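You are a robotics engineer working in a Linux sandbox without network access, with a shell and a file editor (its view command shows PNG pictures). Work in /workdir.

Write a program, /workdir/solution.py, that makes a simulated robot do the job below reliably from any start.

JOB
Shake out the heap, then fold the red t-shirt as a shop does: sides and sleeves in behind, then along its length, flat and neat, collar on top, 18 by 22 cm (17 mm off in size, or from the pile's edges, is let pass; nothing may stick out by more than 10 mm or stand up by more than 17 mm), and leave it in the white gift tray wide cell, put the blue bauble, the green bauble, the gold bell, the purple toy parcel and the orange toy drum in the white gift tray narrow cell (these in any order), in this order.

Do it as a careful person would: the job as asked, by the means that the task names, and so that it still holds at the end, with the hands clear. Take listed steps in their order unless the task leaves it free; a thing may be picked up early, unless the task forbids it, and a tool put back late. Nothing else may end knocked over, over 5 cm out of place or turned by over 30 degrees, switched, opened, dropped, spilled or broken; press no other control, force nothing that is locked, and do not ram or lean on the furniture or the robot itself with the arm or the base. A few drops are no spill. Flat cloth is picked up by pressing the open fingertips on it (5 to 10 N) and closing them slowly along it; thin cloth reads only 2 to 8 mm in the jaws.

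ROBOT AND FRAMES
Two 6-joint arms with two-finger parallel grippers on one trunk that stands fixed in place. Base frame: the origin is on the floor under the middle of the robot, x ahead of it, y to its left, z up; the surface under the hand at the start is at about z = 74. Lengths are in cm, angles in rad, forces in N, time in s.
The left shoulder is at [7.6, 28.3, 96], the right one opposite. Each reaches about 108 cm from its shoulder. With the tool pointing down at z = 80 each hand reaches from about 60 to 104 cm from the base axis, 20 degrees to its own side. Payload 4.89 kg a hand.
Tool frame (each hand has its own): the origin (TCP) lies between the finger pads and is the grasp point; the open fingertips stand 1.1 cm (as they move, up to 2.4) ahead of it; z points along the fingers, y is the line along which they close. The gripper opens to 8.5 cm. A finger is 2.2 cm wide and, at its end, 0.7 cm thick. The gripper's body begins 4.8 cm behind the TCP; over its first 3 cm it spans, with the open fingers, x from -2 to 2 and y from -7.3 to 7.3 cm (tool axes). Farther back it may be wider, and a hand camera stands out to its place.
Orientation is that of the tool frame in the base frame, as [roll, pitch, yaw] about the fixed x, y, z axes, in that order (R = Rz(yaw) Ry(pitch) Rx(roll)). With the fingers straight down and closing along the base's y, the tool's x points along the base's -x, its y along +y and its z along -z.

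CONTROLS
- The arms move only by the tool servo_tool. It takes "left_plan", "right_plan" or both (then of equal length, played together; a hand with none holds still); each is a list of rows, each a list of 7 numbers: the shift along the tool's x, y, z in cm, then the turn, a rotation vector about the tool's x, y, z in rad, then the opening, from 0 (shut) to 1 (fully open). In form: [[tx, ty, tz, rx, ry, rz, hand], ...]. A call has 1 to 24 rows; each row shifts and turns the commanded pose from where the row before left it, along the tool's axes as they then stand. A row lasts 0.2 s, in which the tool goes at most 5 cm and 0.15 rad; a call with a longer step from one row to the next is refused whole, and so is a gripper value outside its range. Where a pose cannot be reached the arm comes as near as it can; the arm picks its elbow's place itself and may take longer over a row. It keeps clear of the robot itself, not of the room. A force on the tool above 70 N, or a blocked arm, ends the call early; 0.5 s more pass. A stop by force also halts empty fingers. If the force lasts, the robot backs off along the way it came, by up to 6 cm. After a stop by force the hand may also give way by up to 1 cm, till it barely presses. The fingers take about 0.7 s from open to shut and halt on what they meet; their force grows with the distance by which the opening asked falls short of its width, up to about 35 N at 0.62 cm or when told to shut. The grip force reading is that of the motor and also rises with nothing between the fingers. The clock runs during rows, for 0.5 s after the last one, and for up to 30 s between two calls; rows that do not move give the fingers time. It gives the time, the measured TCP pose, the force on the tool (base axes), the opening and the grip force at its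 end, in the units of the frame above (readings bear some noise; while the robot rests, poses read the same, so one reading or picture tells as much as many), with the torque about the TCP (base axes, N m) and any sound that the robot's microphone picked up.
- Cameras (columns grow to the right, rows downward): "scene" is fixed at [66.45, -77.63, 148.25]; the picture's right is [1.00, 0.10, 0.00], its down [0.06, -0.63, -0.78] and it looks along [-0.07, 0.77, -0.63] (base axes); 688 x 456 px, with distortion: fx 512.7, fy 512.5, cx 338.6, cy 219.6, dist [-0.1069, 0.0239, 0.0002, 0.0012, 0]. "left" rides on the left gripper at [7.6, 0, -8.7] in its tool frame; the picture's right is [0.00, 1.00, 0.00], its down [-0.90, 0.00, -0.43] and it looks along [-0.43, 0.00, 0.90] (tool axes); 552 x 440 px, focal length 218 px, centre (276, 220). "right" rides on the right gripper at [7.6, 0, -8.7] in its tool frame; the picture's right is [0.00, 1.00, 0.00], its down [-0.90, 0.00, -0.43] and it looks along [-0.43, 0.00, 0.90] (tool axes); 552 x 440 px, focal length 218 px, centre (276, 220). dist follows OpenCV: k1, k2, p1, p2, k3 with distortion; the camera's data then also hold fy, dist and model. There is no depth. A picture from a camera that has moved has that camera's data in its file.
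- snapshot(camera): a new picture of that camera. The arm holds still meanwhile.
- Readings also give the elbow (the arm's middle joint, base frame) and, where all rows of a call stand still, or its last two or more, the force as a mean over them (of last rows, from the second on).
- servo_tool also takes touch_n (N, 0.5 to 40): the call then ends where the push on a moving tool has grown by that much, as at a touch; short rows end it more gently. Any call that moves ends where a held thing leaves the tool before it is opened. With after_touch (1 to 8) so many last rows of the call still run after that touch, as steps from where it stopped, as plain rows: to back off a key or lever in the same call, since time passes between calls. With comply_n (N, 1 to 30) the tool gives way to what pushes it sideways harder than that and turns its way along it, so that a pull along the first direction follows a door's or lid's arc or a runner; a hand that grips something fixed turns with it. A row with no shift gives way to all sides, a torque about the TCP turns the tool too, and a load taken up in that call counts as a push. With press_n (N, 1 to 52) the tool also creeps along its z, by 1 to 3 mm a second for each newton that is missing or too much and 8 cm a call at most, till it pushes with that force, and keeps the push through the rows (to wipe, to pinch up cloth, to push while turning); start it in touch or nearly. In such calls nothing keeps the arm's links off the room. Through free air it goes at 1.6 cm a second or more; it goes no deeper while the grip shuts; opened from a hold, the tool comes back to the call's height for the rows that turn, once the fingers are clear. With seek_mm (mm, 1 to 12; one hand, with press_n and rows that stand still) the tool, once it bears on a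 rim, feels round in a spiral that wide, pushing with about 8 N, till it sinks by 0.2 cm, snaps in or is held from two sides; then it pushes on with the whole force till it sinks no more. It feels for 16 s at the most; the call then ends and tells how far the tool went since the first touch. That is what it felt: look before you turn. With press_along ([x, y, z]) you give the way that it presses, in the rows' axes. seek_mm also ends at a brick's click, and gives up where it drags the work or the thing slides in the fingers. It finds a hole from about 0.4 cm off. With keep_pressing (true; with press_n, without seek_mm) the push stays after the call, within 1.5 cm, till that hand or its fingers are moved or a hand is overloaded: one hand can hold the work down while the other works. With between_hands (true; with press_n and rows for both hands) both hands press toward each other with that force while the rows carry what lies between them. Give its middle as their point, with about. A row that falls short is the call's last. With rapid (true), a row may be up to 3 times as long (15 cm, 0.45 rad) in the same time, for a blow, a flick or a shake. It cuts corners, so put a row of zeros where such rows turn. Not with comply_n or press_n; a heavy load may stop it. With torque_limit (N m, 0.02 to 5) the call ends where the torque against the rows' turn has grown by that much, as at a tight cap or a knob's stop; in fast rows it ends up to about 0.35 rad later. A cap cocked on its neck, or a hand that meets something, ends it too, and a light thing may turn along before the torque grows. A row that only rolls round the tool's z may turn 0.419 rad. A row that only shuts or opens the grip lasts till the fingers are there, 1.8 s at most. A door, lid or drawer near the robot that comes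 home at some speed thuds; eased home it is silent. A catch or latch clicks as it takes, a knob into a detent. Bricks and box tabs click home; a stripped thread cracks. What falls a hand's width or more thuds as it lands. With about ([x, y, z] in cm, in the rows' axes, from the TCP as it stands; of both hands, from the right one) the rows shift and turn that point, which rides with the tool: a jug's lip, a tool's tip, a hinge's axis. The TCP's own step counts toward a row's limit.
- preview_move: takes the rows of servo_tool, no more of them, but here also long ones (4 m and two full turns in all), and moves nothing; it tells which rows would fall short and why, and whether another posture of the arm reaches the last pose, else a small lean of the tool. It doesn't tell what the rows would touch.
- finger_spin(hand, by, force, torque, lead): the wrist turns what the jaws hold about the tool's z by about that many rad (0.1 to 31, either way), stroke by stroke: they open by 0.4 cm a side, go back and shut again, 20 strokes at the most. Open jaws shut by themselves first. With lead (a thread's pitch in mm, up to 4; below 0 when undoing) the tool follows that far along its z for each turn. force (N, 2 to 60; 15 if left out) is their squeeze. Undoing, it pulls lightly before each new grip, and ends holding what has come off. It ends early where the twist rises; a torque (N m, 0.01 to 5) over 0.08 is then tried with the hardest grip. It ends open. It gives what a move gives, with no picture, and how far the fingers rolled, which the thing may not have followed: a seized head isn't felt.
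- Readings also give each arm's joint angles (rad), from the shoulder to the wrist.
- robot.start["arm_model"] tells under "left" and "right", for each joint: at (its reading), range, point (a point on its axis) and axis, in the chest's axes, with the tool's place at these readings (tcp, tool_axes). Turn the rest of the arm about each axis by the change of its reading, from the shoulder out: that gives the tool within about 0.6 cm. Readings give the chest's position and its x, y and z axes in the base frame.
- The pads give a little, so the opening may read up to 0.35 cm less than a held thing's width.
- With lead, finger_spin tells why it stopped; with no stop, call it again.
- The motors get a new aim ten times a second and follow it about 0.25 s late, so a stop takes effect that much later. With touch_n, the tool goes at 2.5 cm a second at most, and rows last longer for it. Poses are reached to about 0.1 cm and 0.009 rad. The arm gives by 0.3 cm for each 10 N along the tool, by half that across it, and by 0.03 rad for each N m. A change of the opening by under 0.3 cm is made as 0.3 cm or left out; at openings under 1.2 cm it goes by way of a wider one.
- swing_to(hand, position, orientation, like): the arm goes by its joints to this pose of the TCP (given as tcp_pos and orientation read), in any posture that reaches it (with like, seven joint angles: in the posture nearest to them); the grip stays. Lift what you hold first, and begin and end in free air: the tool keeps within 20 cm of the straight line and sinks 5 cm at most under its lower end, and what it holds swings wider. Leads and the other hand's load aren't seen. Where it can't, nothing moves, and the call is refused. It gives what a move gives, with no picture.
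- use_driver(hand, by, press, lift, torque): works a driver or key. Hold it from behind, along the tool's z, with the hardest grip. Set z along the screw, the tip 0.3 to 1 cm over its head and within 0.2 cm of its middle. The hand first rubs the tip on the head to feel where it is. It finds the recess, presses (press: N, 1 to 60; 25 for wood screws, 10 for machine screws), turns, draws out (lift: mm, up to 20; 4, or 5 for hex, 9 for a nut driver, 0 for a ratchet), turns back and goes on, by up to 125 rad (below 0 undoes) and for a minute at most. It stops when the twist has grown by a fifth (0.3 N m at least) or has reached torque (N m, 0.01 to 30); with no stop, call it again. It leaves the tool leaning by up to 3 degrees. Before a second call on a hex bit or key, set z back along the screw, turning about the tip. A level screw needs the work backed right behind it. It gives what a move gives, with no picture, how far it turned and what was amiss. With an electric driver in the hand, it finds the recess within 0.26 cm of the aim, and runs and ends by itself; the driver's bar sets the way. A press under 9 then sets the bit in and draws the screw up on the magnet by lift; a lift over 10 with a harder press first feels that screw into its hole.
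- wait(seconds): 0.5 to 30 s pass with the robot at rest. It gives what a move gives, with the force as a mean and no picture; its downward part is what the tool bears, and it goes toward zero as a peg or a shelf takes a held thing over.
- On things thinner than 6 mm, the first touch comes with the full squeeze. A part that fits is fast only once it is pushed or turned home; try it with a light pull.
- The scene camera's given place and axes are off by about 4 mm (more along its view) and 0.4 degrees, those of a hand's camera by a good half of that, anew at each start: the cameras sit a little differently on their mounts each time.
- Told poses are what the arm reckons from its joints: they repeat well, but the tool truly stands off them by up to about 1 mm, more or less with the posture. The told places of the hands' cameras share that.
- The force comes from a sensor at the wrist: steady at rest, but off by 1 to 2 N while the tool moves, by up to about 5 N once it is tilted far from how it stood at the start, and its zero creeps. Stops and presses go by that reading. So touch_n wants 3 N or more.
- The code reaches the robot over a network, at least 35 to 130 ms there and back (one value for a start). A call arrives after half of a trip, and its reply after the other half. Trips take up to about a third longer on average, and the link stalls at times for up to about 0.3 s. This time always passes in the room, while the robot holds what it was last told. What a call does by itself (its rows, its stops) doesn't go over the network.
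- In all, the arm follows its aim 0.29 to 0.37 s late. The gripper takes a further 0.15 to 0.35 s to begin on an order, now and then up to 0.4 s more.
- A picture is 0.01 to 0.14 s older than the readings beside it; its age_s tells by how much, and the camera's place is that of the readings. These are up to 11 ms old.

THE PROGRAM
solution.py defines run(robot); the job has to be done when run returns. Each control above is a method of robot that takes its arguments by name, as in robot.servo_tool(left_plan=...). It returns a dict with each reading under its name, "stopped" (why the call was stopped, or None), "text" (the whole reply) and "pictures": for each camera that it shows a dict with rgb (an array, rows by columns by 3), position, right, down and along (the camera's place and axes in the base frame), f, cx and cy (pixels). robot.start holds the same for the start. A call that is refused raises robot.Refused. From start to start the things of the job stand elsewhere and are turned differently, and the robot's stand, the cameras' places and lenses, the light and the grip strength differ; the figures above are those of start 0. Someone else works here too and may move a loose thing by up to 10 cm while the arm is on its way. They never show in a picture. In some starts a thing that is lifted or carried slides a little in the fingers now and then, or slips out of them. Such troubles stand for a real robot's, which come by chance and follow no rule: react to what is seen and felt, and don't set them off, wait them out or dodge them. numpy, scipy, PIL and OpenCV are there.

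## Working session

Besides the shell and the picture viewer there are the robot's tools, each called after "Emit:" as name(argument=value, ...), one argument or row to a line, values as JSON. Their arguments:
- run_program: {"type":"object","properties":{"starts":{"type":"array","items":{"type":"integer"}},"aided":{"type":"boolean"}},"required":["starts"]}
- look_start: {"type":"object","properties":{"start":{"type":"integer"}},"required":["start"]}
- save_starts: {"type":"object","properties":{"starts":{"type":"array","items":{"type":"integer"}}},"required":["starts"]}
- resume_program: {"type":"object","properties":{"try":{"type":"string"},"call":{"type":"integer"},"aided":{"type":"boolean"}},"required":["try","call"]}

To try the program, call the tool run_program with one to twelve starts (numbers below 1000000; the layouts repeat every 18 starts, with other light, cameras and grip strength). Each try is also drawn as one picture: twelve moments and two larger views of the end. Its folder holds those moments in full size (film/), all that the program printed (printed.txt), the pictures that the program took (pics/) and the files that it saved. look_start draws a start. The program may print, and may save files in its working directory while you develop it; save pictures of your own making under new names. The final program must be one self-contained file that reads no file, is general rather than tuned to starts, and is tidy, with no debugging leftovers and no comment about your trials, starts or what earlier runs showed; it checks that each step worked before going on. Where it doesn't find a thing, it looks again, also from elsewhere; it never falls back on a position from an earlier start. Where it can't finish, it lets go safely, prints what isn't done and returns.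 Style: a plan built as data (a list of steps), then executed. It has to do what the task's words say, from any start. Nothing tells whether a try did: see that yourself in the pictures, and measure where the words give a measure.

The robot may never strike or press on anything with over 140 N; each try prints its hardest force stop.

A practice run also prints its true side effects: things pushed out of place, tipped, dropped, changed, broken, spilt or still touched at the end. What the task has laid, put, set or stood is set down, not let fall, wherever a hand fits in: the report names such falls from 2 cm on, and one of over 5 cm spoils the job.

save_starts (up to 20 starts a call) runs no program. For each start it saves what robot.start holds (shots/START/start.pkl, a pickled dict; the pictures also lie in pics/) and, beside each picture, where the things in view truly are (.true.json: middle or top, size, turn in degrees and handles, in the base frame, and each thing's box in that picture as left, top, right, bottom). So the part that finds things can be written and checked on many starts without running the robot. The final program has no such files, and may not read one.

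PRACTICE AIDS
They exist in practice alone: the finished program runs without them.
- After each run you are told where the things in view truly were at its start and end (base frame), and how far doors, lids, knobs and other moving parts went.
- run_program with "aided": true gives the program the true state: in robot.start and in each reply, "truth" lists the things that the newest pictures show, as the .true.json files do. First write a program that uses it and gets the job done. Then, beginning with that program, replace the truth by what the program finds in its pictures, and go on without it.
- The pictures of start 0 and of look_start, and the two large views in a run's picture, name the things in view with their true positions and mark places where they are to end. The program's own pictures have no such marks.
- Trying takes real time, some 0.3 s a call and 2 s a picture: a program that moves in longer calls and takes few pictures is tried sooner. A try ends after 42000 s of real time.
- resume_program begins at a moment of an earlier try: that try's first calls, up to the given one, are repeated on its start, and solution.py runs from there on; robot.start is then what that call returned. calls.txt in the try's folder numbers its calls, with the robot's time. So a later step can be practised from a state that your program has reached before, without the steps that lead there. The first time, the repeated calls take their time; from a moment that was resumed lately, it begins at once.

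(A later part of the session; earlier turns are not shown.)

Emit:
run_program(
  starts=[11,15,13,5,8,17,3,12,1,10,14,16],
  aided=true,
)

```text
start 11: the program ran to its end; ended at 408 s after 237 calls; force stops 0; side effects: none; picture: runs/026_start11/film.png
truly, at the start (base frame, cm): white gift tray wide cell top [51.0, 8.6, 74.4], turned -90.0 degrees; red t-shirt middle [44.0, -35.8, 77.6], its own corners (two of the hem, then the upper outer ends) [[50.2, -35.4, 74.1], [44.9, -35.9, 74.1], [40.3, -26.2, 74.1], [48.5, -42.7, 74.1]], the middle of its top edge [37.4, -34.3, 75.0], 18% lying open; blue bauble middle [31.2, -3.8, 76.5], turned -94.0 degrees; white gift tray narrow cell top [51.0, -6.4, 74.4], turned -90.0 degrees; green bauble middle [30.8, -9.8, 76.5], turned -94.0 degrees; gold bell middle [31.6, 2.2, 75.9], turned -94.0 degrees; purple toy parcel middle [32.0, 8.2, 75.8], turned -88.0 degrees; orange toy drum middle [32.3, 14.2, 75.7], turned -94.0 degrees; white gift tray middle [51.0, 5.5, 76.0], turned -90.0 degrees; checked tea towel middle [84.7, -2.9, 76.9], its own corners [[76.0, 7.6, 76.1], [83.7, 6.6, 74.1], [90.7, -13.4, 74.2], [78.9, 2.2, 80.3]], 16% lying open; shirt carton middle [81.3, -44.5, 76.5], turned -100.0 degrees; trimmings card middle [31.6, 2.2, 74.4], turned -94.0 degrees
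truly, at the end (base frame, cm): white gift tray wide cell top [51.0, 8.7, 74.4], turned -90.0 degrees; red t-shirt middle [48.6, 8.2, 75.9], its own corners (two of the hem, then the upper outer ends) [[61.3, 14.3, 74.7], [59.4, 4.0, 75.7], [54.5, 9.1, 76.2], [51.3, 4.5, 75.4]], the middle of its top edge [58.6, 9.3, 76.2], 26% lying open; blue bauble middle [56.0, -6.6, 76.4], turned -93.0 degrees; white gift tray narrow cell top [51.0, -6.4, 74.4], turned -90.0 degrees; green bauble middle [45.9, -6.6, 76.4], turned -94.0 degrees; gold bell middle [50.9, -6.4, 75.9], turned -94.0 degrees; purple toy parcel middle [61.1, -6.7, 75.8], turned -90.0 degrees; orange toy drum middle [40.9, -6.6, 75.7], turned -94.0 degrees; white gift tray middle [51.0, 5.5, 76.0], turned -90.0 degrees; trimmings card middle [31.6, 2.2, 74.4], turned -94.0 degrees; checked tea towel middle [84.7, -2.9, 76.9], its own corners [[76.0, 7.6, 76.1], [83.7, 6.6, 74.1], [90.7, -13.4, 74.2], [78.9, 2.2, 80.3]], 16% lying open
Could not fold the left side in: the fold is not straight.
The plan has run to its end.

start 15: the program ran to its end; ended at 479 s after 270 calls; force stops 0; side effects: none; picture: runs/026_start15/film.png
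truly, at the start (base frame, cm): white gift tray wide cell top [51.0, 8.6, 74.4], turned -90.0 degrees; red t-shirt middle [44.0, -35.8, 77.6], its own corners (two of the hem, then the upper outer ends) [[50.2, -35.4, 74.1], [44.9, -35.9, 74.1], [40.3, -26.2, 74.1], [48.5, -42.7, 74.1]], the middle of its top edge [37.4, -34.3, 75.0], 18% lying open; blue bauble middle [30.2, -2.4, 76.5], turned -95.0 degrees; white gift tray narrow cell top [51.0, -6.4, 74.4], turned -90.0 degrees; green bauble middle [29.6, -8.4, 76.5], turned -95.0 degrees; gold bell middle [30.7, 3.5, 75.9], turned -95.0 degrees; purple toy parcel middle [31.3, 9.5, 75.8], turned -89.0 degrees; orange toy drum middle [31.8, 15.5, 75.7], turned -95.0 degrees; white gift tray middle [51.0, 5.5, 76.0], turned -90.0 degrees; checked tea towel middle [84.7, -2.9, 76.9], its own corners [[76.0, 7.6, 76.1], [83.7, 6.6, 74.1], [90.7, -13.4, 74.2], [78.9, 2.2, 80.3]], 16% lying open; trimmings card middle [30.7, 3.5, 74.4], turned -95.0 degrees; shirt carton middle [78.5, -49.3, 76.5], turned -91.0 degrees
truly, at the end (base frame, cm): white gift tray wide cell top [51.0, 8.7, 74.4], turned -90.0 degrees; red t-shirt middle [48.6, 8.7, 75.8], its own corners (two of the hem, then the upper outer ends) [[59.7, 16.7, 76.1], [58.5, 3.9, 74.6], [54.0, 9.1, 76.7], [52.1, 8.2, 75.1]], the middle of its top edge [58.9, 8.1, 74.8], 27% lying open; blue bauble middle [55.7, -6.6, 76.4], turned -95.0 degrees; white gift tray narrow cell top [51.0, -6.4, 74.4], turned -90.0 degrees; green bauble middle [46.0, -6.6, 76.4], turned -96.0 degrees; gold bell middle [50.8, -6.3, 75.9], turned -96.0 degrees; purple toy parcel middle [60.9, -6.7, 75.8], turned -91.0 degrees; orange toy drum middle [40.7, -6.3, 75.7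], turned -95.0 degrees; white gift tray middle [51.0, 5.5, 76.0], turned -90.0 degrees; trimmings card middle [30.6, 3.5, 74.4], turned -96.0 degrees; checked tea towel middle [84.7, -2.9, 76.9], its own corners [[76.0, 7.6, 76.1], [83.7, 6.6, 74.1], [90.7, -13.4, 74.2], [78.9, 2.2, 80.3]], 16% lying open
Could not spread the shirt: the right hand lost what it held.
Could not fold it into the wide cell: the pile measures 16.4 to 20.7 by 21.5 cm.
The plan has run to its end.

start 13: the program ran to its end; ended at 353 s after 143 calls; force stops 0; side effects: none; picture: runs/026_start13/film.png
truly, at the start (base frame, cm): white gift tray wide cell top [66.0, 8.6, 74.4], turned -90.0 degrees; red t-shirt middle [59.0, -35.9, 77.6], its own corners (two of the hem, then the upper outer ends) [[65.2, -35.4, 74.1], [59.9, -35.9, 74.1], [55.3, -26.2, 74.1], [63.4, -42.7, 74.1]], the middle of its top edge [52.4, -34.4, 75.0], 18% lying open; blue bauble middle [47.4, 3.2, 76.5], turned -91.0 degrees; white gift tray narrow cell top [66.0, -6.4, 74.4], turned -90.0 degrees; green bauble middle [47.3, -2.8, 76.5], turned -91.0 degrees; gold bell middle [47.5, 9.2, 75.9], turned -91.0 degrees; purple toy parcel middle [47.6, 15.2, 75.8], turned -85.0 degrees; orange toy drum middle [47.6, 21.2, 75.7], turned -91.0 degrees; trimmings card middle [47.5, 9.2, 74.4], turned -91.0 degrees; white gift tray middle [66.0, 5.5, 76.0], turned -90.0 degrees
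truly, at the end (base frame, cm): white gift tray wide cell top [66.0, 8.6, 74.4], turned -90.0 degrees; red t-shirt middle [67.8, -41.9, 74.7], its own corners (two of the hem, then the upper outer ends) [[78.1, -50.8, 74.2], [81.7, -22.8, 74.2], [56.1, -23.0, 74.4], [61.3, -55.5, 74.1]], the middle of its top edge [50.7, -43.9, 74.7], 72% lying open; blue bauble middle [47.4, 3.2, 76.5], turned -91.0 degrees; white gift tray narrow cell top [66.0, -6.4, 74.4], turned -90.0 degrees; green bauble middle [47.3, -2.8, 76.5], turned -91.0 degrees; gold bell middle [47.5, 9.2, 75.9], turned -91.0 degrees; purple toy parcel middle [47.6, 15.2, 75.8], turned -85.0 degrees; orange toy drum middle [47.6, 21.2, 75.7], turned -91.0 degrees; white gift tray middle [66.0, 5.5, 76.0], turned -90.0 degrees; shirt carton middle [95.0, -44.1, 76.5], turned -75.0 degrees; trimmings card middle [47.5, 9.2, 74.4], turned -91.0 degrees; checked tea towel middle [99.7, -2.9, 76.9], its own corners [[91.0, 7.5, 76.1], [98.7, 6.5, 74.1], [105.7, -13.5, 74.2], [93.9, 2.1, 80.3]], 16% lying open
Could not spread the shirt: the right hand lost what it held.
Could not spread the shirt: no cloth to pinch where a corner should be.
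Not done: spread the shirt, fold the left side in, fold the right side in, fold it into the wide cell, pack the purple toy parcel, pack the orange toy drum, pack the gold bell, pack the blue bauble, pack the green bauble, check the narrow cell.

start 5: the program ran to its end; ended at 392 s after 244 calls; force stops 0; side effects: none; picture: runs/026_start5/film.png
truly, at the start (base frame, cm): white gift tray wide cell top [51.0, 23.6, 74.4], turned -90.0 degrees; red t-shirt middle [44.0, -20.9, 77.6], its own corners (two of the hem, then the upper outer ends) [[50.2, -20.4, 74.1], [44.9, -20.9, 74.1], [40.3, -11.2, 74.1], [48.4, -27.7, 74.1]], the middle of its top edge [37.4, -19.4, 75.0], 18% lying open; blue bauble middle [31.0, 13.6, 76.5], turned -84.0 degrees; white gift tray narrow cell top [51.0, 8.6, 74.4], turned -90.0 degrees; green bauble middle [31.6, 7.6, 76.5], turned -84.0 degrees; gold bell middle [30.4, 19.6, 75.9], turned -84.0 degrees; purple toy parcel middle [29.8, 25.5, 75.8], turned -78.0 degrees; orange toy drum middle [29.3, 31.5, 75.7], turned -84.0 degrees; white gift tray middle [51.0, 20.5, 76.0], turned -90.0 degrees; trimmings card middle [30.4, 19.6, 74.4], turned -84.0 degrees; checked tea towel middle [84.7, 12.1, 76.9], its own corners [[76.0, 22.6, 76.1], [83.7, 21.5, 74.1], [90.7, 1.6, 74.2], [78.9, 17.1, 80.3]], 16% lying open
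truly, at the end (base frame, cm): white gift tray wide cell top [51.0, 23.6, 74.4], turned -90.0 degrees; red t-shirt middle [48.1, 23.5, 76.0], its own corners (two of the hem, then the upper outer ends) [[60.1, 27.9, 75.2], [57.9, 19.4, 75.3], [52.9, 26.9, 76.4], [49.7, 17.0, 75.1]], the middle of its top edge [57.9, 24.7, 75.8], 25% lying open; blue bauble middle [55.9, 8.3, 76.4], turned -85.0 degrees; white gift tray narrow cell top [51.0, 8.6, 74.4], turned -90.0 degrees; green bauble middle [46.1, 8.3, 76.4], turned -84.0 degrees; gold bell middle [50.9, 8.8, 75.9], turned -84.0 degrees; purple toy parcel middle [61.1, 8.4, 75.8], turned -90.0 degrees; orange toy drum middle [41.0, 8.6, 75.7], turned -84.0 degrees; white gift tray middle [51.0, 20.5, 76.0], turned -90.0 degrees; trimmings card middle [30.5, 19.6, 74.4], turned -84.0 degrees; checked tea towel middle [84.7, 12.1, 76.9], its own corners [[76.0, 22.6, 76.1], [83.7, 21.5, 74.1], [90.7, 1.6, 74.2], [78.9, 17.1, 80.3]], 16% lying open
Could not fold the right side in: the fold is not straight.
The cloth hides the tray; going by the look just before.
Could not fold it into the wide cell: the pile measures 16.7 to 19.6 by 22.2 cm.
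The plan has run to its end.

start 8: the simulator could not run this start; take another

start 17: the simulator could not run this start; take another

start 3: the program ran to its end; ended at 369 s after 232 calls; force stops 0; side effects: none; picture: runs/026_start3/film.png
truly, at the start (base frame, cm): white gift tray wide cell top [66.0, 23.6, 74.4], turned -90.0 degrees; red t-shirt middle [60.0, -19.2, 77.6], its own corners (two of the hem, then the upper outer ends) [[53.8, -19.6, 74.1], [59.0, -19.2, 74.1], [63.7, -28.8, 74.1], [55.5, -12.4, 74.1]], the middle of its top edge [66.6, -20.7, 75.0], 18% lying open; blue bauble middle [45.8, 10.3, 76.5], turned -86.0 degrees; white gift tray narrow cell top [66.0, 8.6, 74.4], turned -90.0 degrees; green bauble middle [46.2, 4.3, 76.5], turned -86.0 degrees; gold bell middle [45.4, 16.3, 75.9], turned -86.0 degrees; purple toy parcel middle [45.0, 22.3, 75.8], turned -80.0 degrees; orange toy drum middle [44.6, 28.2, 75.7], turned -86.0 degrees; white gift tray middle [66.0, 20.5, 76.0], turned -90.0 degrees; trimmings card middle [45.4, 16.3, 74.4], turned -86.0 degrees
truly, at the end (base frame, cm): white gift tray wide cell top [66.1, 23.6, 74.4], turned -90.0 degrees; red t-shirt middle [63.7, 24.0, 75.6], its own corners (two of the hem, then the upper outer ends) [[76.0, 30.5, 75.5], [74.9, 13.2, 76.8], [67.3, 26.2, 75.9], [64.9, 21.3, 75.4]], the middle of its top edge [73.4, 24.9, 75.0], 31% lying open; blue bauble middle [72.0, 8.5, 76.4], turned -86.0 degrees; white gift tray narrow cell top [66.2, 8.5, 74.4], turned -90.0 degrees; green bauble middle [61.8, 8.6, 76.4], turned -83.0 degrees; gold bell middle [66.7, 8.7, 75.9], turned -87.0 degrees; purple toy parcel middle [77.1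, 8.2, 75.8], turned -90.0 degrees; orange toy drum middle [56.5, 8.5, 75.7], turned -86.0 degrees; white gift tray middle [66.2, 20.4, 76.0], turned -90.0 degrees; trimmings card middle [46.2, 16.3, 74.4], turned -83.0 degrees; checked tea towel middle [99.7, 12.1, 76.9], its own corners [[91.0, 22.5, 76.1], [98.7, 21.5, 74.1], [105.7, 1.5, 74.2], [93.9, 17.1, 80.3]], 16% lying open
Could not fold the right side in: the fold is not straight.
Could not fold it into the wide cell: the pile measures 20.8 to 22.3 by 23.1 cm.
Could not pack the green bauble: the right hand stopped 13 cm short.
The plan has run to its end.

start 12: the simulator could not run this start; take another

start 1: the program ran to its end; ended at 516 s after 288 calls; force stops 0; side effects: none; picture: runs/026_start1/film.png
truly, at the start (base frame, cm): white gift tray wide cell top [56.0, 18.6, 74.4], turned -90.0 degrees; red t-shirt middle [49.0, -25.9, 77.6], its own corners (two of the hem, then the upper outer ends) [[55.2, -25.4, 74.1], [49.9, -25.9, 74.1], [45.3, -16.2, 74.1], [53.4, -32.7, 74.1]], the middle of its top edge [42.4, -24.4, 75.0], 18% lying open; blue bauble middle [35.7, 10.2, 76.5], turned -87.0 degrees; white gift tray narrow cell top [56.0, 3.6, 74.4], turned -90.0 degrees; green bauble middle [36.0, 4.2, 76.5], turned -87.0 degrees; gold bell middle [35.3, 16.1, 75.9], turned -87.0 degrees; purple toy parcel middle [34.9, 22.1, 75.8], turned -81.0 degrees; orange toy drum middle [34.6, 28.1, 75.7], turned -87.0 degrees; white gift tray middle [56.0, 15.5, 76.0], turned -90.0 degrees; trimmings card middle [35.3, 16.1, 74.4], turned -87.0 degrees; checked tea towel middle [89.7, 7.1, 76.9], its own corners [[81.0, 17.6, 76.1], [88.7, 16.5, 74.1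], [95.7, -3.4, 74.2], [83.9, 12.1, 80.3]], 16% lying open
truly, at the end (base frame, cm): white gift tray wide cell top [56.5, 19.9, 74.4], turned -89.0 degrees; red t-shirt middle [54.2, 19.5, 75.8], its own corners (two of the hem, then the upper outer ends) [[66.6, 26.1, 75.7], [64.8, 16.6, 75.6], [58.8, 19.8, 74.9], [56.4, 19.4, 75.1]], the middle of its top edge [64.2, 19.3, 76.0], 27% lying open; blue bauble middle [61.8, 4.6, 76.4], turned -86.0 degrees; white gift tray narrow cell top [56.8, 4.9, 74.4], turned -89.0 degrees; green bauble middle [52.1, 4.4, 76.4], turned -86.0 degrees; gold bell middle [56.9, 4.8, 75.9], turned -87.0 degrees; purple toy parcel middle [67.1, 4.7, 75.8], turned -89.0 degrees; orange toy drum middle [46.7, 4.3, 75.7], turned -87.0 degrees; white gift tray middle [56.6, 16.8, 76.0], turned -89.0 degrees; checked tea towel middle [89.7, 7.1, 76.9], its own corners [[81.0, 17.6, 76.1], [88.7, 16.5, 74.1], [95.7, -3.4, 74.2], [83.9, 12.1, 80.3]], 16% lying open; trimmings card middle [35.5, 16.1, 74.4], turned -86.0 degrees
Could not spread the shirt: the left hand lost what it held.
Could not fold it into the wide cell: the pile measures 17.3 to 20.8 by 22.4 cm.
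The plan has run to its end.

start 10: the program ran to its end; ended at 450 s after 329 calls; force stops 0; side effects: none; picture: runs/026_start10/film.png
truly, at the start (base frame, cm): white gift tray wide cell top [56.0, 28.6, 74.4], turned -90.0 degrees; red t-shirt middle [50.0, -14.2, 77.6], its own corners (two of the hem, then the upper outer ends) [[43.8, -14.6, 74.1], [49.1, -14.1, 74.1], [53.7, -23.8, 74.1], [45.5, -7.3, 74.1]], the middle of its top edge [56.6, -15.7, 75.0], 18% lying open; blue bauble middle [35.8, 16.5, 76.5], turned -93.0 degrees; white gift tray narrow cell top [56.0, 13.6, 74.4], turned -90.0 degrees; green bauble middle [35.5, 10.5, 76.5], turned -93.0 degrees; gold bell middle [36.1, 22.5, 75.9], turned -93.0 degrees; purple toy parcel middle [36.4, 28.5, 75.8], turned -87.0 degrees; orange toy drum middle [36.7, 34.4, 75.7], turned -93.0 degrees; white gift tray middle [56.0, 25.5, 76.0], turned -90.0 degrees; trimmings card middle [36.1, 22.5, 74.4], turned -93.0 degrees
truly, at the end (base frame, cm): white gift tray wide cell top [55.9, 28.3, 74.4], turned -89.0 degrees; red t-shirt middle [53.1, 27.6, 76.2], its own corners (two of the hem, then the upper outer ends) [[62.1, 30.4, 75.8], [62.1, 19.2, 77.3], [56.2, 31.8, 77.9], [57.2, 23.8, 74.9]], the middle of its top edge [63.2, 28.3, 75.0], 25% lying open; blue bauble middle [53.4, 12.0, 76.3], turned 35.0 degrees; white gift tray narrow cell top [56.1, 13.3, 74.4], turned -89.0 degrees; green bauble middle [61.2, 13.3, 76.0], turned -6.0 degrees; gold bell middle [56.1, 13.5, 75.9], turned -93.0 degrees; purple toy parcel middle [66.3, 13.3, 75.8], turned -90.0 degrees; orange toy drum middle [46.2, 12.9, 75.7], turned -90.0 degrees; white gift tray middle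 [56.0, 25.2, 76.0], turned -89.0 degrees; trimmings card middle [36.4, 22.4, 74.4], turned -92.0 degrees; checked tea towel middle [89.7, 17.1, 76.9], its own corners [[81.0, 27.6, 76.1], [88.7, 26.6, 74.1], [95.7, 6.6, 74.2], [83.9, 22.2, 80.3]], 16% lying open
Could not pack the blue bauble: the right hand stopped 22 cm short.
Could not pack the blue bauble: the right hand stopped 10 cm short.
Could not pack the green bauble: the right hand stopped 25 cm short.
Could not pack the green bauble: the right hand stopped 24 cm short.
Could not pack the green bauble: the right hand stopped 25 cm short.
Could not pack the green bauble: the right hand stopped 25 cm short.
Could not pack the green bauble: the right hand stopped 20 cm short.
The plan has run to its end.

start 14: the program ran to its end; ended at 410 s after 258 calls; force stops 0; side effects: none; picture: runs/026_start14/film.png
truly, at the start (base frame, cm): white gift tray wide cell top [61.0, 18.6, 74.4], turned -90.0 degrees; red t-shirt middle [55.0, -24.2, 77.6], its own corners (two of the hem, then the upper outer ends) [[48.8, -24.6, 74.1], [54.0, -24.1, 74.1], [58.7, -33.8, 74.1], [50.5, -17.3, 74.1]], the middle of its top edge [61.6, -25.7, 75.0], 18% lying open; blue bauble middle [40.3, 13.4, 76.5], turned -95.0 degrees; white gift tray narrow cell top [61.0, 3.6, 74.4], turned -90.0 degrees; green bauble middle [39.8, 7.5, 76.5], turned -95.0 degrees; gold bell middle [40.8, 19.4, 75.9], turned -95.0 degrees; purple toy parcel middle [41.3, 25.4, 75.8], turned -89.0 degrees; orange toy drum middle [41.9, 31.4, 75.7], turned -95.0 degrees; trimmings card middle [40.8, 19.4, 74.4], turned -95.0 degrees; white gift tray middle [61.0, 15.5, 76.0], turned -90.0 degrees
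truly, at the end (base frame, cm): white gift tray wide cell top [61.0, 18.6, 74.4], turned -90.0 degrees; red t-shirt middle [58.6, 19.3, 76.0], its own corners (two of the hem, then the upper outer ends) [[70.0, 24.4, 75.2], [69.3, 14.3, 75.1], [62.4, 20.3, 76.9], [63.4, 18.3, 75.9]], the middle of its top edge [68.5, 18.3, 75.8], 25% lying open; blue bauble middle [65.9, 3.5, 76.4], turned -94.0 degrees; white gift tray narrow cell top [61.0, 3.6, 74.4], turned -90.0 degrees; green bauble middle [56.2, 3.3, 76.4], turned -95.0 degrees; gold bell middle [61.0, 3.9, 75.9], turned -95.0 degrees; purple toy parcel middle [71.2, 3.5, 75.8], turned -90.0 degrees; orange toy drum middle [50.9, 3.6, 75.7], turned -95.0 degrees; white gift tray middle [61.0, 15.5, 76.0], turned -90.0 degrees; checked tea towel middle [94.7, 7.1, 76.9], its own corners [[86.0, 17.5, 76.1], [93.7, 16.5, 74.1], [100.7, -3.5, 74.2], [88.9, 12.1, 80.3]], 16% lying open; trimmings card middle [41.0, 19.4, 74.4], turned -94.0 degrees
Could not fold the right side in: the fold is not straight.
Could not fold it into the wide cell: the pile measures 15.1 to 18.0 by 21.1 cm.
The plan has run to its end.

start 16: the program ran to its end; ended at 536 s after 378 calls; force stops 1, the hardest at 95 N; side effects: tee tray was pushed out of place; gift towel was pushed out of place; blue bauble was let fall 5 cm into its place; picture: runs/026_start16/film.png
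truly, at the start (base frame, cm): white gift tray wide cell top [56.0, 13.6, 74.4], turned -90.0 degrees; red t-shirt middle [49.0, -30.9, 77.6], its own corners (two of the hem, then the upper outer ends) [[55.2, -30.4, 74.1], [49.9, -30.9, 74.1], [45.3, -21.2, 74.1], [53.4, -37.7, 74.1]], the middle of its top edge [42.4, -29.4, 75.0], 18% lying open; blue bauble middle [37.3, 11.5, 76.5], turned -90.0 degrees; white gift tray narrow cell top [56.0, -1.4, 74.4], turned -90.0 degrees; green bauble middle [37.2, 5.5, 76.5], turned -90.0 degrees; gold bell middle [37.3, 17.5, 75.9], turned -90.0 degrees; purple toy parcel middle [37.4, 23.5, 75.8], turned -84.0 degrees; orange toy drum middle [37.4, 29.5, 75.7], turned -90.0 degrees; white gift tray middle [56.0, 10.5, 76.0], turned -90.0 degrees; trimmings card middle [37.3, 17.5, 74.4], turned -90.0 degrees; shirt carton middle [83.6, -45.5, 76.5], turned -74.0 degrees; checked tea towel middle [89.7, 2.1, 76.9], its own corners [[81.0, 12.6, 76.1], [88.7, 11.5, 74.1], [95.7, -8.4, 74.2], [83.9, 7.1, 80.3]], 16% lying open
truly, at the end (base frame, cm): white gift tray wide cell top [85.0, -9.4, 75.7], turned -87.0 degrees; red t-shirt middle [83.0, -10.6, 77.1], its own corners (two of the hem, then the upper outer ends) [[95.2, -4.0, 77.3], [94.5, -12.3, 77.0], [88.6, -7.7, 78.1], [85.1, -15.1, 76.3]], the middle of its top edge [93.0, -9.9, 77.8], 25% lying open; blue bauble middle [81.3, -19.6, 77.8], turned -180.0 degrees; white gift tray narrow cell top [85.9, -24.4, 74.6], turned -87.0 degrees; green bauble middle [37.5, 5.5, 76.5], turned -90.0 degrees; gold bell middle [88.4, -25.8, 76.0], turned -106.0 degrees; purple toy parcel middle [92.0, -25.7, 75.9], turned -87.0 degrees; orange toy drum middle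 [78.1, -25.0, 75.9], turned -33.0 degrees; white gift tray middle [85.2, -12.7, 77.1], turned -87.0 degrees; checked tea towel middle [91.3, 0.8, 75.1], its own corners [[86.2, 14.5, 74.7], [88.1, 12.7, 74.1], [98.2, -8.9, 75.1], [90.6, 4.8, 76.1]], 20% lying open; trimmings card middle [37.5, 17.5, 74.4], turned -90.0 degrees; shirt carton middle [83.6, -45.5, 76.5], turned -74.0 degrees
Could not fold the left side in: the fold is not straight.
Could not fold the right side in: the fold is not straight.
Could not pack the blue bauble: the right hand stopped 27 cm short.
Could not pack the blue bauble: the right hand stopped 16 cm short.
Could not pack the blue bauble: it does not lie in the narrow cell.
Could not pack the blue bauble: the right hand stopped 5 cm short.
Could not pack the blue bauble: the fingers met something beside it.
Could not pack the blue bauble: it slipped out of the fingers.
Could not pack the blue bauble: the fingers met something beside it.
Not done: pack the blue bauble, pack the green bauble, check the narrow cell.
```

```bash
cd /workdir; ls runs | grep 026; for s in 11 15 5 3; do echo "=== $s"; grep -v "^   \(gripped\|carried\|set\)\|^look\|crossed\|^pick\|PREVIEW" runs/026_start$s/log.txt | grep -v "^   pinch\|^   taut\|^   laid" | cut -c1-230; done
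```

```text
026_start1
026_start10
026_start11
026_start12
026_start13
026_start14
026_start15
026_start16
026_start17
026_start3
026_start5
026_start8
=== 11
mat 26.6 70.8 -70.4 -12.8 True
     TRUE [[50.2, -35.4, 74.1], [44.9, -35.9, 74.1], [40.3, -26.2, 74.1], [48.5, -42.7, 74.1]] neck [37.4, -34.3, 75.0] top 86.2 open 0.18
     TRUE [[50.0, -20.9, 88.7], [43.9, -25.2, 104.2], [43.4, -19.3, 127.4], [43.5, -26.9, 88.3]] neck [46.2, -15.2, 108.6] top 133.9 open 0.1
end [50.6, -31.0] [0.15, 0.99]
     TRUE [[67.3, -15.5, 74.3], [52.8, -39.1, 74.8], [68.6, -68.1, 74.6], [38.8, -33.0, 74.2]] neck [47.4, -55.1, 74.2] top 76.1 open 0.7
drape t=62 apart 47.28 trail -1 match 0.94 [3.82, -23.55, -13.68, 0.03, -1.26] flat False print 0.0 ['sleeves']
round sleeves 
     TRUE [[66.9, -26.4, 74.2], [65.8, -57.8, 75.3], [34.9, -67.0, 74.1], [36.0, -19.7, 74.1]] neck [39.5, -44.2, 74.1] top 76.6 open 0.74
drape t=93 apart 50.8 trail 1.0 match 0.95 [0.02, 10.32, -0.89, -0.03, -0.89] flat False print 0.0 ['hem', 'sleeves']
round sleeves turn
     TRUE [[40.0, -24.2, 74.3], [40.2, -54.4, 74.2], [64.6, -66.6, 74.5], [66.6, -18.5, 74.6]] neck [60.8, -43.0, 74.6] top 76.9 open 0.7
drape t=124 apart 45.44 trail -1.0 match 0.92 [6.27, 11.82, -1.28, -0.02, -1.85] flat False print 4.76 ['hem', 'sleeves']
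round hem 
     TRUE [[26.2, -22.3, 74.4], [26.3, -50.1, 74.2], [57.8, -56.8, 74.1], [58.9, -24.5, 74.1]] neck [67.8, -40.5, 74.2] top 77.5 open 0.89
drape t=157 apart 32.42 trail 1.0 match 0.92 [3.02, -43.63, 4.39, 0.08, -2.61] flat True print 67.52 ['hem', 'sleeves']
lay len 42.92 collar err 0.22 widths 31.5 30.7 down [-1.0, 0.09] neck off -0.09 star v 11.02
     TRUE [[26.4, -21.8, 74.2], [26.8, -40.0, 74.2], [58.2, -51.8, 74.2], [59.6, -28.1, 74.1]] neck [69.0, -28.5, 74.2] top 77.1 open 0.72
fold t=184 left edge range 1.8 1.55 widths 28.75 30.7 23.4 24.4 24.7 neck to edge 8.33 len 42.96 0.36 star v 10.67
TROUBLE t=184 fold the left side in the fold is not straight
     TRUE [[26.2, -22.8, 74.2], [28.0, -28.4, 74.2], [63.3, -28.1, 75.0], [59.4, -29.3, 74.1]] neck [69.0, -29.5, 74.2] top 77.3 open 0.48
fold t=209 right edge range 1.1 1.02 widths 16.7 16.5 16.6 16.7 17.25 neck to edge 9.47 len 43.4 0.12 star v 10.45
tray [50.7, 5.65, 0.0] 0.7300000190734863 0.8899999856948853
tray again [51.2, 5.8, 0.0] 0.6000000238418579 1.0
tray [50.7, 5.65, 0.0] 0.7400000095367432 0.8899999856948853
     TRUE [[61.3, 14.3, 74.7], [59.4, 4.0, 75.7], [54.5, 9.1, 76.2], [51.3, 4.5, 75.4]] neck [58.6, 9.3, 76.2] top 78.1 open 0.26
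pile t=257 len 22.4 width 18.55 widths 16.5 17.2 18.1 18.2 17.9 star u 0.78 axis [1.0, -0.02]
END t=408 []
=== 15
mat 26.6 69.0 -70.4 -13.4 True
     TRUE [[50.2, -35.4, 74.1], [44.9, -35.9, 74.1], [40.3, -26.2, 74.1], [48.5, -42.7, 74.1]] neck [37.4, -34.3, 75.0] top 86.2 open 0.18
     TRUE [[50.1, -22.1, 89.2], [48.0, -18.0, 104.5], [43.8, -20.4, 126.0], [40.1, -22.2, 88.2]] neck [52.4, -19.9, 108.4] top 133.1 open 0.1
end [50.4, -32.4] [0.13, 0.99]
     TRUE [[65.0, -15.0, 74.6], [51.4, -38.7, 74.6], [66.4, -66.2, 74.1], [36.8, -32.0, 74.4]] neck [45.9, -56.0, 74.4] top 77.2 open 0.7
drape t=63 apart 44.3 trail -1 match 0.95 [3.84, -23.11, -14.47, 0.04, -0.73] flat False print 0.0 ['sleeves']
round sleeves 
     TRUE [[62.9, -27.9, 75.2], [66.5, -58.9, 75.3], [34.3, -72.0, 74.6], [31.4, -26.2, 74.2]] neck [38.4, -49.6, 74.2] top 76.8 open 0.75
drape t=95 apart 50.19 trail 1.0 match 0.94 [0.04, 9.98, 4.52, 0.09, -1.37] flat False print 0.0 ['hem', 'sleeves']
round sleeves turn
   STOP stopped in row 11 (right hand): the held thing left the tool; the commanded pose is now the measured one
   lost t=119/1555 l[38.4, -17.7, 120.1] F[0, 0, -1] o=0.33 g=25 r[38.4, -66.5, 120.2] F[0, 1, 0] o=0.00 g=18
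TROUBLE t=119 spread the shirt the right hand lost what it held
     TRUE [[45.5, -11.0, 74.1], [35.7, -11.8, 74.1], [39.8, -28.1, 74.1], [48.9, -6.0, 77.5]] neck [40.3, -12.4, 76.1] top 83.8 open 0.21
     TRUE [[41.1, -15.8, 89.9], [48.9, -24.8, 107.1], [44.4, -21.8, 130.6], [48.7, -13.0, 91.6]] neck [42.3, -20.4, 113.8] top 133.3 open 0.09
end [56.8, -28.6] [0.42, 0.91]
     TRUE [[36.9, -26.2, 74.5], [40.4, -56.1, 74.1], [63.7, -59.4, 74.1], [64.6, -15.9, 75.0]] neck [55.7, -39.9, 74.7] top 76.6 open 0.67
drape t=181 apart 41.0 trail -1 match 0.95 [0.08, 13.42, -0.52, -0.01, 0.09] flat False print 0.0 ['hem', 'sleeves']
round hem 
     TRUE [[23.9, -26.2, 75.3], [25.8, -56.0, 74.2], [57.8, -62.6, 74.1], [55.3, -24.9, 74.1]] neck [66.2, -39.4, 74.5] top 77.7 open 0.92
drape t=210 apart 30.92 trail 1.0 match 0.94 [3.08, -42.36, 4.47, 0.09, -1.99] flat True print 64.68 ['hem', 'sleeves']
lay len 41.98 collar err 0.15 widths 31.5 30.7 down [-1.0, -0.05] neck off 0.08 star v 10.73
     TRUE [[25.2, -27.2, 75.2], [25.5, -45.8, 74.2], [58.9, -53.9, 74.2], [58.4, -34.4, 74.1]] neck [66.1, -29.3, 74.2] top 76.8 open 0.73
fold t=240 left edge range 1.1 1.03 widths 28.3 31.7 24.2 23.9 24.1 neck to edge 8.87 len 41.69 0.18 star v 10.65
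     TRUE [[25.0, -27.4, 75.1], [26.4, -35.9, 75.4], [60.1, -28.3, 75.3], [58.6, -36.2, 74.1]] neck [65.9, -29.7, 74.2] top 77.5 open 0.48
fold t=268 right edge range 0.9 0.93 widths 17.2 16.6 16.6 17.0 17.7 neck to edge 8.54 len 42.39 0.31 star v 10.28
tray [51.1, 5.75, 0.0] 0.7400000095367432 0.8799999952316284
tray again [51.2, 5.35, -0.0] 0.6000000238418579 1.0
tray [51.1, 5.75, 0.0] 0.800000011920929 0.8700000047683716
     TRUE [[59.7, 16.7, 76.1], [58.5, 3.9, 74.6], [54.0, 9.1, 76.7], [52.1, 8.2, 75.1]] neck [58.9, 8.1, 74.8] top 78.2 open 0.27
pile t=316 len 21.5 width 20.67 widths 16.35 16.9 18.2 20.1 20.6 star u -0.34 axis [1.0, -0.07]
TROUBLE t=316 fold it into the wide cell the pile measures 16.4 to 20.7 by 21.5 cm
END t=479 []
=== 5
mat 26.6 70.4 -55.8 1.0 True
     TRUE [[50.2, -20.4, 74.1], [44.9, -20.9, 74.1], [40.3, -11.2, 74.1], [48.4, -27.7, 74.1]] neck [37.4, -19.4, 75.0] top 86.2 open 0.18
     TRUE [[47.8, -3.9, 89.0], [50.2, -11.9, 104.8], [43.4, -6.8, 125.5], [47.4, -13.3, 88.4]] neck [44.1, -3.1, 107.6] top 133.1 open 0.11
end [47.0, -16.8] [0.04, 1.0]
     TRUE [[68.1, -4.7, 74.2], [53.2, -26.2, 75.7], [63.2, -52.7, 74.1], [39.9, -16.6, 74.2]] neck [46.1, -41.8, 74.2] top 78.2 open 0.68
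drape t=57 apart 43.86 trail -1 match 0.94 [3.77, -23.93, -16.64, -0.06, -1.35] flat False print 0.0 ['sleeves']
round sleeves 
     TRUE [[67.7, -12.1, 74.4], [64.0, -43.6, 74.2], [33.3, -48.9, 74.7], [36.2, -1.9, 74.8]] neck [40.3, -25.1, 74.2] top 76.5 open 0.76
drape t=86 apart 50.16 trail 1.0 match 0.96 [-0.02, 9.59, -3.82, -0.09, -1.9] flat False print 0.0 ['hem', 'sleeves']
round sleeves turn
     TRUE [[40.0, -11.4, 74.2], [40.9, -42.2, 74.2], [66.0, -52.2, 74.1], [68.1, -4.0, 75.0]] neck [61.3, -28.3, 74.6] top 76.7 open 0.72
drape t=116 apart 47.32 trail -1.0 match 0.93 [6.25, 11.0, -1.2, 0.02, -2.95] flat False print 9.6 ['hem', 'sleeves']
round hem 
     TRUE [[26.8, -6.8, 74.2], [25.8, -35.1, 74.2], [58.2, -48.5, 74.7], [55.0, -8.7, 74.1]] neck [67.8, -24.4, 74.2] top 78.0 open 0.9
drape t=148 apart 31.82 trail 1.0 match 0.93 [2.92, -43.49, 7.68, 0.16, -2.94] flat True print 67.8 ['hem', 'sleeves']
lay len 42.41 collar err 0.32 widths 31.2 29.6 down [-1.0, 0.09] neck off -0.23 star v 11.18
     TRUE [[25.8, -13.0, 74.3], [26.2, -31.5, 74.6], [59.0, -43.1, 74.7], [60.7, -23.4, 74.1]] neck [68.3, -18.6, 74.2] top 76.4 open 0.73
fold t=173 left edge range 1.3 1.23 widths 29.9 30.4 23.8 24.2 24.3 neck to edge 7.78 len 42.45 0.33 star v 10.81
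     TRUE [[25.8, -13.4, 74.2], [28.1, -24.0, 74.1], [62.2, -18.7, 74.8], [59.8, -26.7, 74.1]] neck [68.3, -20.0, 74.2] top 77.2 open 0.49
fold t=198 right edge range 2.1 1.96 widths 16.7 16.7 16.7 17.1 18.6 neck to edge 9.84 len 42.52 0.14 star v 10.53
TROUBLE t=198 fold the right side in the fold is not straight
tray [50.8, 20.25, 0.0] 0.6899999976158142 0.8700000047683716
tray [50.8, 20.2, 0.0] 0.6499999761581421 0.8700000047683716
     TRUE [[60.0, 27.9, 75.2], [57.9, 19.4, 75.3], [52.9, 26.9, 76.4], [49.7, 17.0, 75.1]] neck [57.9, 24.7, 75.8] top 78.3 open 0.25
pile t=245 len 22.2 width 19.63 widths 16.7 17.7 18.7 19.6 19.4 star u 0.83 axis [1.0, -0.02]
TROUBLE t=245 fold it into the wide cell the pile measures 16.7 to 19.6 by 22.2 cm
END t=392 []
=== 3
mat 41.6 79.6 -56.2 1.2 False
mat 41.5 84.5 -56.1 1.1 True
     TRUE [[53.8, -19.6, 74.1], [59.0, -19.2, 74.1], [63.7, -28.8, 74.1], [55.5, -12.4, 74.1]] neck [66.6, -20.7, 75.0] top 86.2 open 0.18
     TRUE [[65.2, -6.0, 84.4], [64.8, -1.4, 99.9], [59.5, -6.7, 131.7], [58.8, -0.2, 86.4]] neck [53.4, -8.1, 109.7] top 133.2 open 0.09
end [61.3, -7.1] [-0.17, 0.98]
     TRUE [[49.8, -11.8, 74.6], [50.7, -42.9, 74.2], [76.0, -50.3, 74.6], [74.4, -2.4, 74.8]] neck [68.1, -27.2, 74.6] top 76.5 open 0.7
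drape t=64 apart 49.87 trail -1 match 0.94 [0.02, 12.7, 2.16, 0.03, -0.79] flat False print 0.0 ['hem', 'sleeves']
round hem 
     TRUE [[41.5, -7.9, 74.2], [40.8, -38.4, 74.1], [70.7, -41.9, 74.1], [71.8, -8.4, 74.1]] neck [82.4, -24.4, 74.2] top 77.4 open 0.91
drape t=97 apart 31.33 trail 1.0 match 0.94 [3.12, -43.42, 1.27, 0.03, -1.96] flat True print 65.56 ['hem', 'sleeves']
lay len 42.48 collar err 0.1 widths 31.7 31.7 down [-1.0, 0.0] neck off -0.19 star v 11.27
     TRUE [[39.8, -16.1, 74.3], [40.4, -32.8, 74.2], [71.7, -41.2, 74.8], [73.4, -19.5, 74.4]] neck [82.4, -18.2, 74.2] top 76.7 open 0.72
fold t=122 left edge range 0.7 0.58 widths 27.5 30.5 24.3 24.3 23.9 neck to edge 8.22 len 43.05 0.13 star v 10.92
     TRUE [[39.9, -16.1, 74.2], [40.3, -25.1, 74.6], [73.7, -17.1, 75.1], [72.5, -21.0, 74.1]] neck [82.3, -18.9, 74.2] top 76.8 open 0.53
fold t=148 right edge range 0.4 0.38 widths 18.1 18.3 18.3 18.5 18.6 neck to edge 10.24 len 43.13 0.07 star v 10.6
TROUBLE t=148 fold the right side in the fold is not straight
tray [65.8, 20.5, -0.0] 0.800000011920929 0.8799999952316284
tray again [66.1, 20.65, 0.0] 0.6200000047683716 1.0
tray [65.8, 20.5, -0.0] 0.8299999833106995 0.8799999952316284
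     TRUE [[75.9, 30.5, 75.5], [74.7, 13.2, 76.8], [67.2, 26.3, 75.9], [64.8, 21.4, 75.4]] neck [73.3, 24.9, 75.0] top 77.7 open 0.3
pile t=200 len 23.1 width 22.27 widths 20.75 21.3 20.9 21.7 21.9 star u 1.72 axis [0.02, 1.0]
TROUBLE t=200 fold it into the wide cell the pile measures 20.8 to 22.3 by 23.1 cm
   STOP stopped in row 3 (right hand): the held thing left the tool; the commanded pose is now the measured one
   SHORT t=330/2582 l[58.0, 62.4, 112.0] F[0, 0, 0] o=8.49 g=0 r[49.1, 4.6, 81.9] F[0, 0, 1] o=3.08 g=0
     want [61.91, 8.17, 81.98] []
TROUBLE t=330 pack the green bauble the right hand stopped 13 cm short
END t=369 []
```

```bash
cd /workdir; for s in 16 10 3; do echo "=== $s"; grep -n -B6 -A1 "SHORT" runs/026_start$s/log.txt | cut -c1-330 | head -30; done
```

```text
=== 16
71-look t=364 (4, -10) tray [56.09, 10.37, -0.0] 0.7099999785423279 {'gold': [56.2, -1.6], 'green': [36.5, 6.0], 'orange': [45.7, -1.7], 'purple': [66.5, -1.5]}
72-look t=366 (-6, 5) tray [56.09, 10.37, -0.0] 0.7099999785423279 {'blue': [36.9, 11.6], 'gold': [56.2, -1.6], 'green': [36.5, 6.0], 'orange': [45.7, -1.7], 'purple': [66.5, -1.5]}
73-     crossed [37.41, 11.75] [36.83, 11.68] rise 0.83 areas 10.06 10.74
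74-pick blue bauble [37.41, 11.75] 0.4 yaw -34 closing 1.57 pitch 0 slot [60.99, -1.56]
75-   gripped t=375/3071 l[58.0, 52.1, 111.8] F[0, -1, 0] o=8.52 g=0 r[37.5, 11.8, 77.0] F[0, 0, 0] o=3.44 g=35
76-   STOP stopped in row 3 (right hand): the held thing left the tool; the commanded pose is now the measured one
77:   SHORT t=376/3071 l[58.0, 52.1, 111.8] F[0, 0, 0] o=8.52 g=0 r[37.6, 11.7, 81.9] F[0, 0, -1] o=3.29 g=0
78-     want [60.99, -1.56, 81.98] []
--
80-look t=383 (4, -10) tray [55.99, 10.37, -0.0] 0.7099999785423279 {'gold': [56.2, -1.6], 'green': [36.6, 6.0], 'orange': [45.7, -1.7], 'purple': [66.5, -1.4]}
81-look t=385 (-6, 5) tray [55.99, 10.37, -0.0] 0.7099999785423279 {'blue': [37.0, 11.5], 'gold': [56.2, -1.6], 'green': [36.6, 6.0], 'orange': [45.7, -1.7], 'purple': [66.5, -1.4]}
82-     crossed [37.53, 11.73] [36.93, 11.67] rise 0.87 areas 10.35 10.78
83-pick blue bauble [37.53, 11.73] 0.4 yaw -34 closing 1.57 pitch 0 slot [60.89, -1.56]
84-   gripped t=394/3085 l[58.0, 52.1, 111.8] F[0, 0, 0] o=8.52 g=0 r[37.6, 11.8, 77.0] F[0, 0, 0] o=3.44 g=17
85-   STOP stopped in row 6 (right hand): the held thing left the tool; the commanded pose is now the measured one
86:   SHORT t=396/3089 l[58.0, 52.1, 111.8] F[0, 0, 0] o=8.52 g=0 r[47.4, 6.2, 82.0] F[0, 0, -1] o=3.29 g=0
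87-     want [60.89, -1.56, 81.99] []
--
101-look t=451 (-6, 5) tray [74.23, -0.61, 0.0] 0.550000011920929 {'blue': [60.4, -1.4], 'gold': [73.3, -12.4], 'orange': [62.7, -12.8], 'purple': [84.0, -12.2]}
102-     crossed [61.29, -0.63] [59.49, -0.87] rise 2.33 areas 10.33 10.97
103-pick blue bauble [61.29, -0.63] 0.4 yaw -12 closing 1.57 pitch 0 slot [79.13, -12.54]
104-   touched t=460/3330 l[58.0, 41.3, 112.0] F[1, -1, 0] o=8.52 g=0 r[61.3, -0.6, 77.9] F[0, -1, 2] o=5.16 g=0
105-   gripped t=463/3362 l[58.0, 41.3, 112.0] F[1, -1, 0] o=8.52 g=0 r[61.3, -0.6, 78.2] F[-1, 0, 2] o=3.76 g=15
106-   STOP stopped in row 10 (right hand): the force on the tool passed its limit at 95 N (the readings are from after the stop); t
107:   SHORT t=466/3393 l[58.1, 41.3, 112.0] F[1, -1, -1] o=8.52 g=0 r[74.7, -10.5, 82.5] F[-2, 0, -1] o=5.16 g=3
108-     want [79.13, -12.54, 83.2] []
=== 10
51-   set t=276/2560 l[58.1, 67.1, 111.9] F[1, 0, 0] o=8.50 g=0 r[56.0, 13.1, 76.9] F[1, 0, 0] o=3.04 g=18
52-look t=284 (4, -10) tray [56.0, 24.95, 0.0] 0.800000011920929 {'blue': [36.1, 16.1], 'gold': [56.4, 13.1], 'green': [35.7, 10.2], 'orange': [46.2, 13.1], 'purple': [66.4, 13.4]}
53-     crossed [35.82, 16.2] [35.76, 16.22] rise 0.07 areas 10.11 10.85
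54-pick blue bauble [35.82, 16.2] 0.4 yaw -42 closing 1.57 pitch 0 slot [61.1, 13.03]
55-   gripped t=295/2573 l[58.2, 67.1, 111.9] F[0, 0, 0] o=8.50 g=0 r[35.8, 16.2, 77.0] F[0, -1, 0] o=3.47 g=29
56-   STOP stopped in row 4 (right hand): the held thing left the tool; the commanded pose is now the measured one
57:   SHORT t=296/2574 l[58.1, 67.1, 111.9] F[0, 0, 1] o=8.50 g=0 r[39.4, 15.8, 82.0] F[0, -1, 0] o=3.24 g=0
58-     want [61.1, 13.03, 82.02] []
--
60-look t=304 (4, -10) tray [56.1, 25.0, -0.0] 0.800000011920929 {'blue': [36.1, 16.2], 'gold': [56.4, 13.1], 'green': [35.8, 10.2], 'orange': [46.2, 13.1], 'purple': [66.4, 13.5]}
61-     crossed [35.88, 16.22] [35.9, 16.18] rise -0.03 areas 10.08 10.85
62-pick blue bauble [35.88, 16.22] 0.4 yaw 26 closing 1.57 pitch 0 slot [61.0, 13.08]
63-   STOP stopped in row 1 (right hand): the held thing left the tool; the commanded pose is now the measured one
64-   gripped t=315/2588 l[58.1, 67.1, 111.9] F[0, 0, 0] o=8.50 g=0 r[35.9, 16.2, 77.0] F[0, 0, 0] o=3.43 g=4
65-   STOP stopped in row 8 (right hand): the held thing left the tool; the commanded pose is now the measured one
66:   SHORT t=317/2593 l[58.2, 67.1, 111.9] F[0, 0, 0] o=8.50 g=0 r[51.3, 14.3, 81.9] F[0, 0, 0] o=3.28 g=0
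67-     want [61.0, 13.08, 81.93] []
68-TROUBLE t=317 pack the blue bauble the right hand stopped 10 cm short
69-look t=324 (4, -10) tray [56.02, 24.74, 0.01] 0.7799999713897705 {'blue': [53.7, 11.9], 'gold': [56.6, 12.8], 'green': [36.0, 10.1], 'orange': [46.6, 12.5], 'purple': [66.5, 13.2]}
70-     crossed [35.74, 10.2] [35.65, 10.17] rise 0.14 areas 9.64 10.1
71-pick green bauble [35.74, 10.2] 0.4 yaw -42 closing 1.58 pitch 0 slot [61.26, 12.87]
72-   gripped t=334/2609 l[58.1, 67.1, 111.9] F[0, 0, 0] o=8.50 g=0 r[35.8, 10.1, 77.0] F[0, 0, 0] o=3.43 g=35
73-   STOP stopped in row 3 (right hand): the held thing left the tool; the commanded pose is now the measured one
74:   SHORT t=336/2610 l[58.1, 67.1, 111.9] F[0, 0, 0] o=8.50 g=0 r[36.0, 10.1, 81.8] F[0, 0, -1] o=3.28 g=0
75-     want [61.26, 12.87, 81.98] []
76-TROUBLE t=336 pack the green bauble the right hand stopped 25 cm short
77-look t=343 (4, -10) tray [56.04, 24.77, 0.01] 0.7900000214576721 {'blue': [53.6, 12.0], 'gold': [56.6, 12.8], 'green': [36.1, 10.2], 'orange': [46.6, 12.5], 'purple': [66.5, 13.3]}
78-     crossed [35.85, 10.2] [35.8, 10.12] rise 0.11 areas 9.64 10.03
79-pick green bauble [35.85, 10.2] 0.4 yaw 44 closing 1.58 pitch 0 slot [61.27, 12.9]
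80-   gripped t=354/2624 l[58.1, 67.1, 111.9] F[0, 0, 0] o=8.50 g=0 r[35.9, 10.2, 77.0] F[0, 0, 0] o=3.43 g=35
=== 3
60-   set t=311/2567 l[58.0, 62.5, 112.0] F[0, 0, 0] o=8.49 g=0 r[72.0, 8.3, 76.8] F[0, 0, 2] o=3.45 g=16
61-look t=319 (4, -10) tray [66.59, 20.1, 0.0] 0.8299999833106995 {'blue': [72.5, 8.1], 'gold': [67.2, 8.2], 'green': [47.1, 4.0], 'orange': [57.2, 8.2], 'purple': [77.9, 8.2]}
62-     crossed [47.18, 4.11] [47.06, 4.05] rise 0.2 areas 9.62 10.05
63-pick green bauble [47.18, 4.11] 0.4 yaw 33 closing 1.57 pitch 0 slot [61.91, 8.17]
64-   gripped t=329/2581 l[58.0, 62.5, 112.0] F[0, 0, 0] o=8.49 g=0 r[47.3, 4.1, 77.0] F[0, 0, 4] o=3.45 g=41
65-   STOP stopped in row 3 (right hand): the held thing left the tool; the commanded pose is now the measured one
66:   SHORT t=330/2582 l[58.0, 62.4, 112.0] F[0, 0, 0] o=8.49 g=0 r[49.1, 4.6, 81.9] F[0, 0, 1] o=3.08 g=0
67-     want [61.91, 8.17, 81.98] []
```

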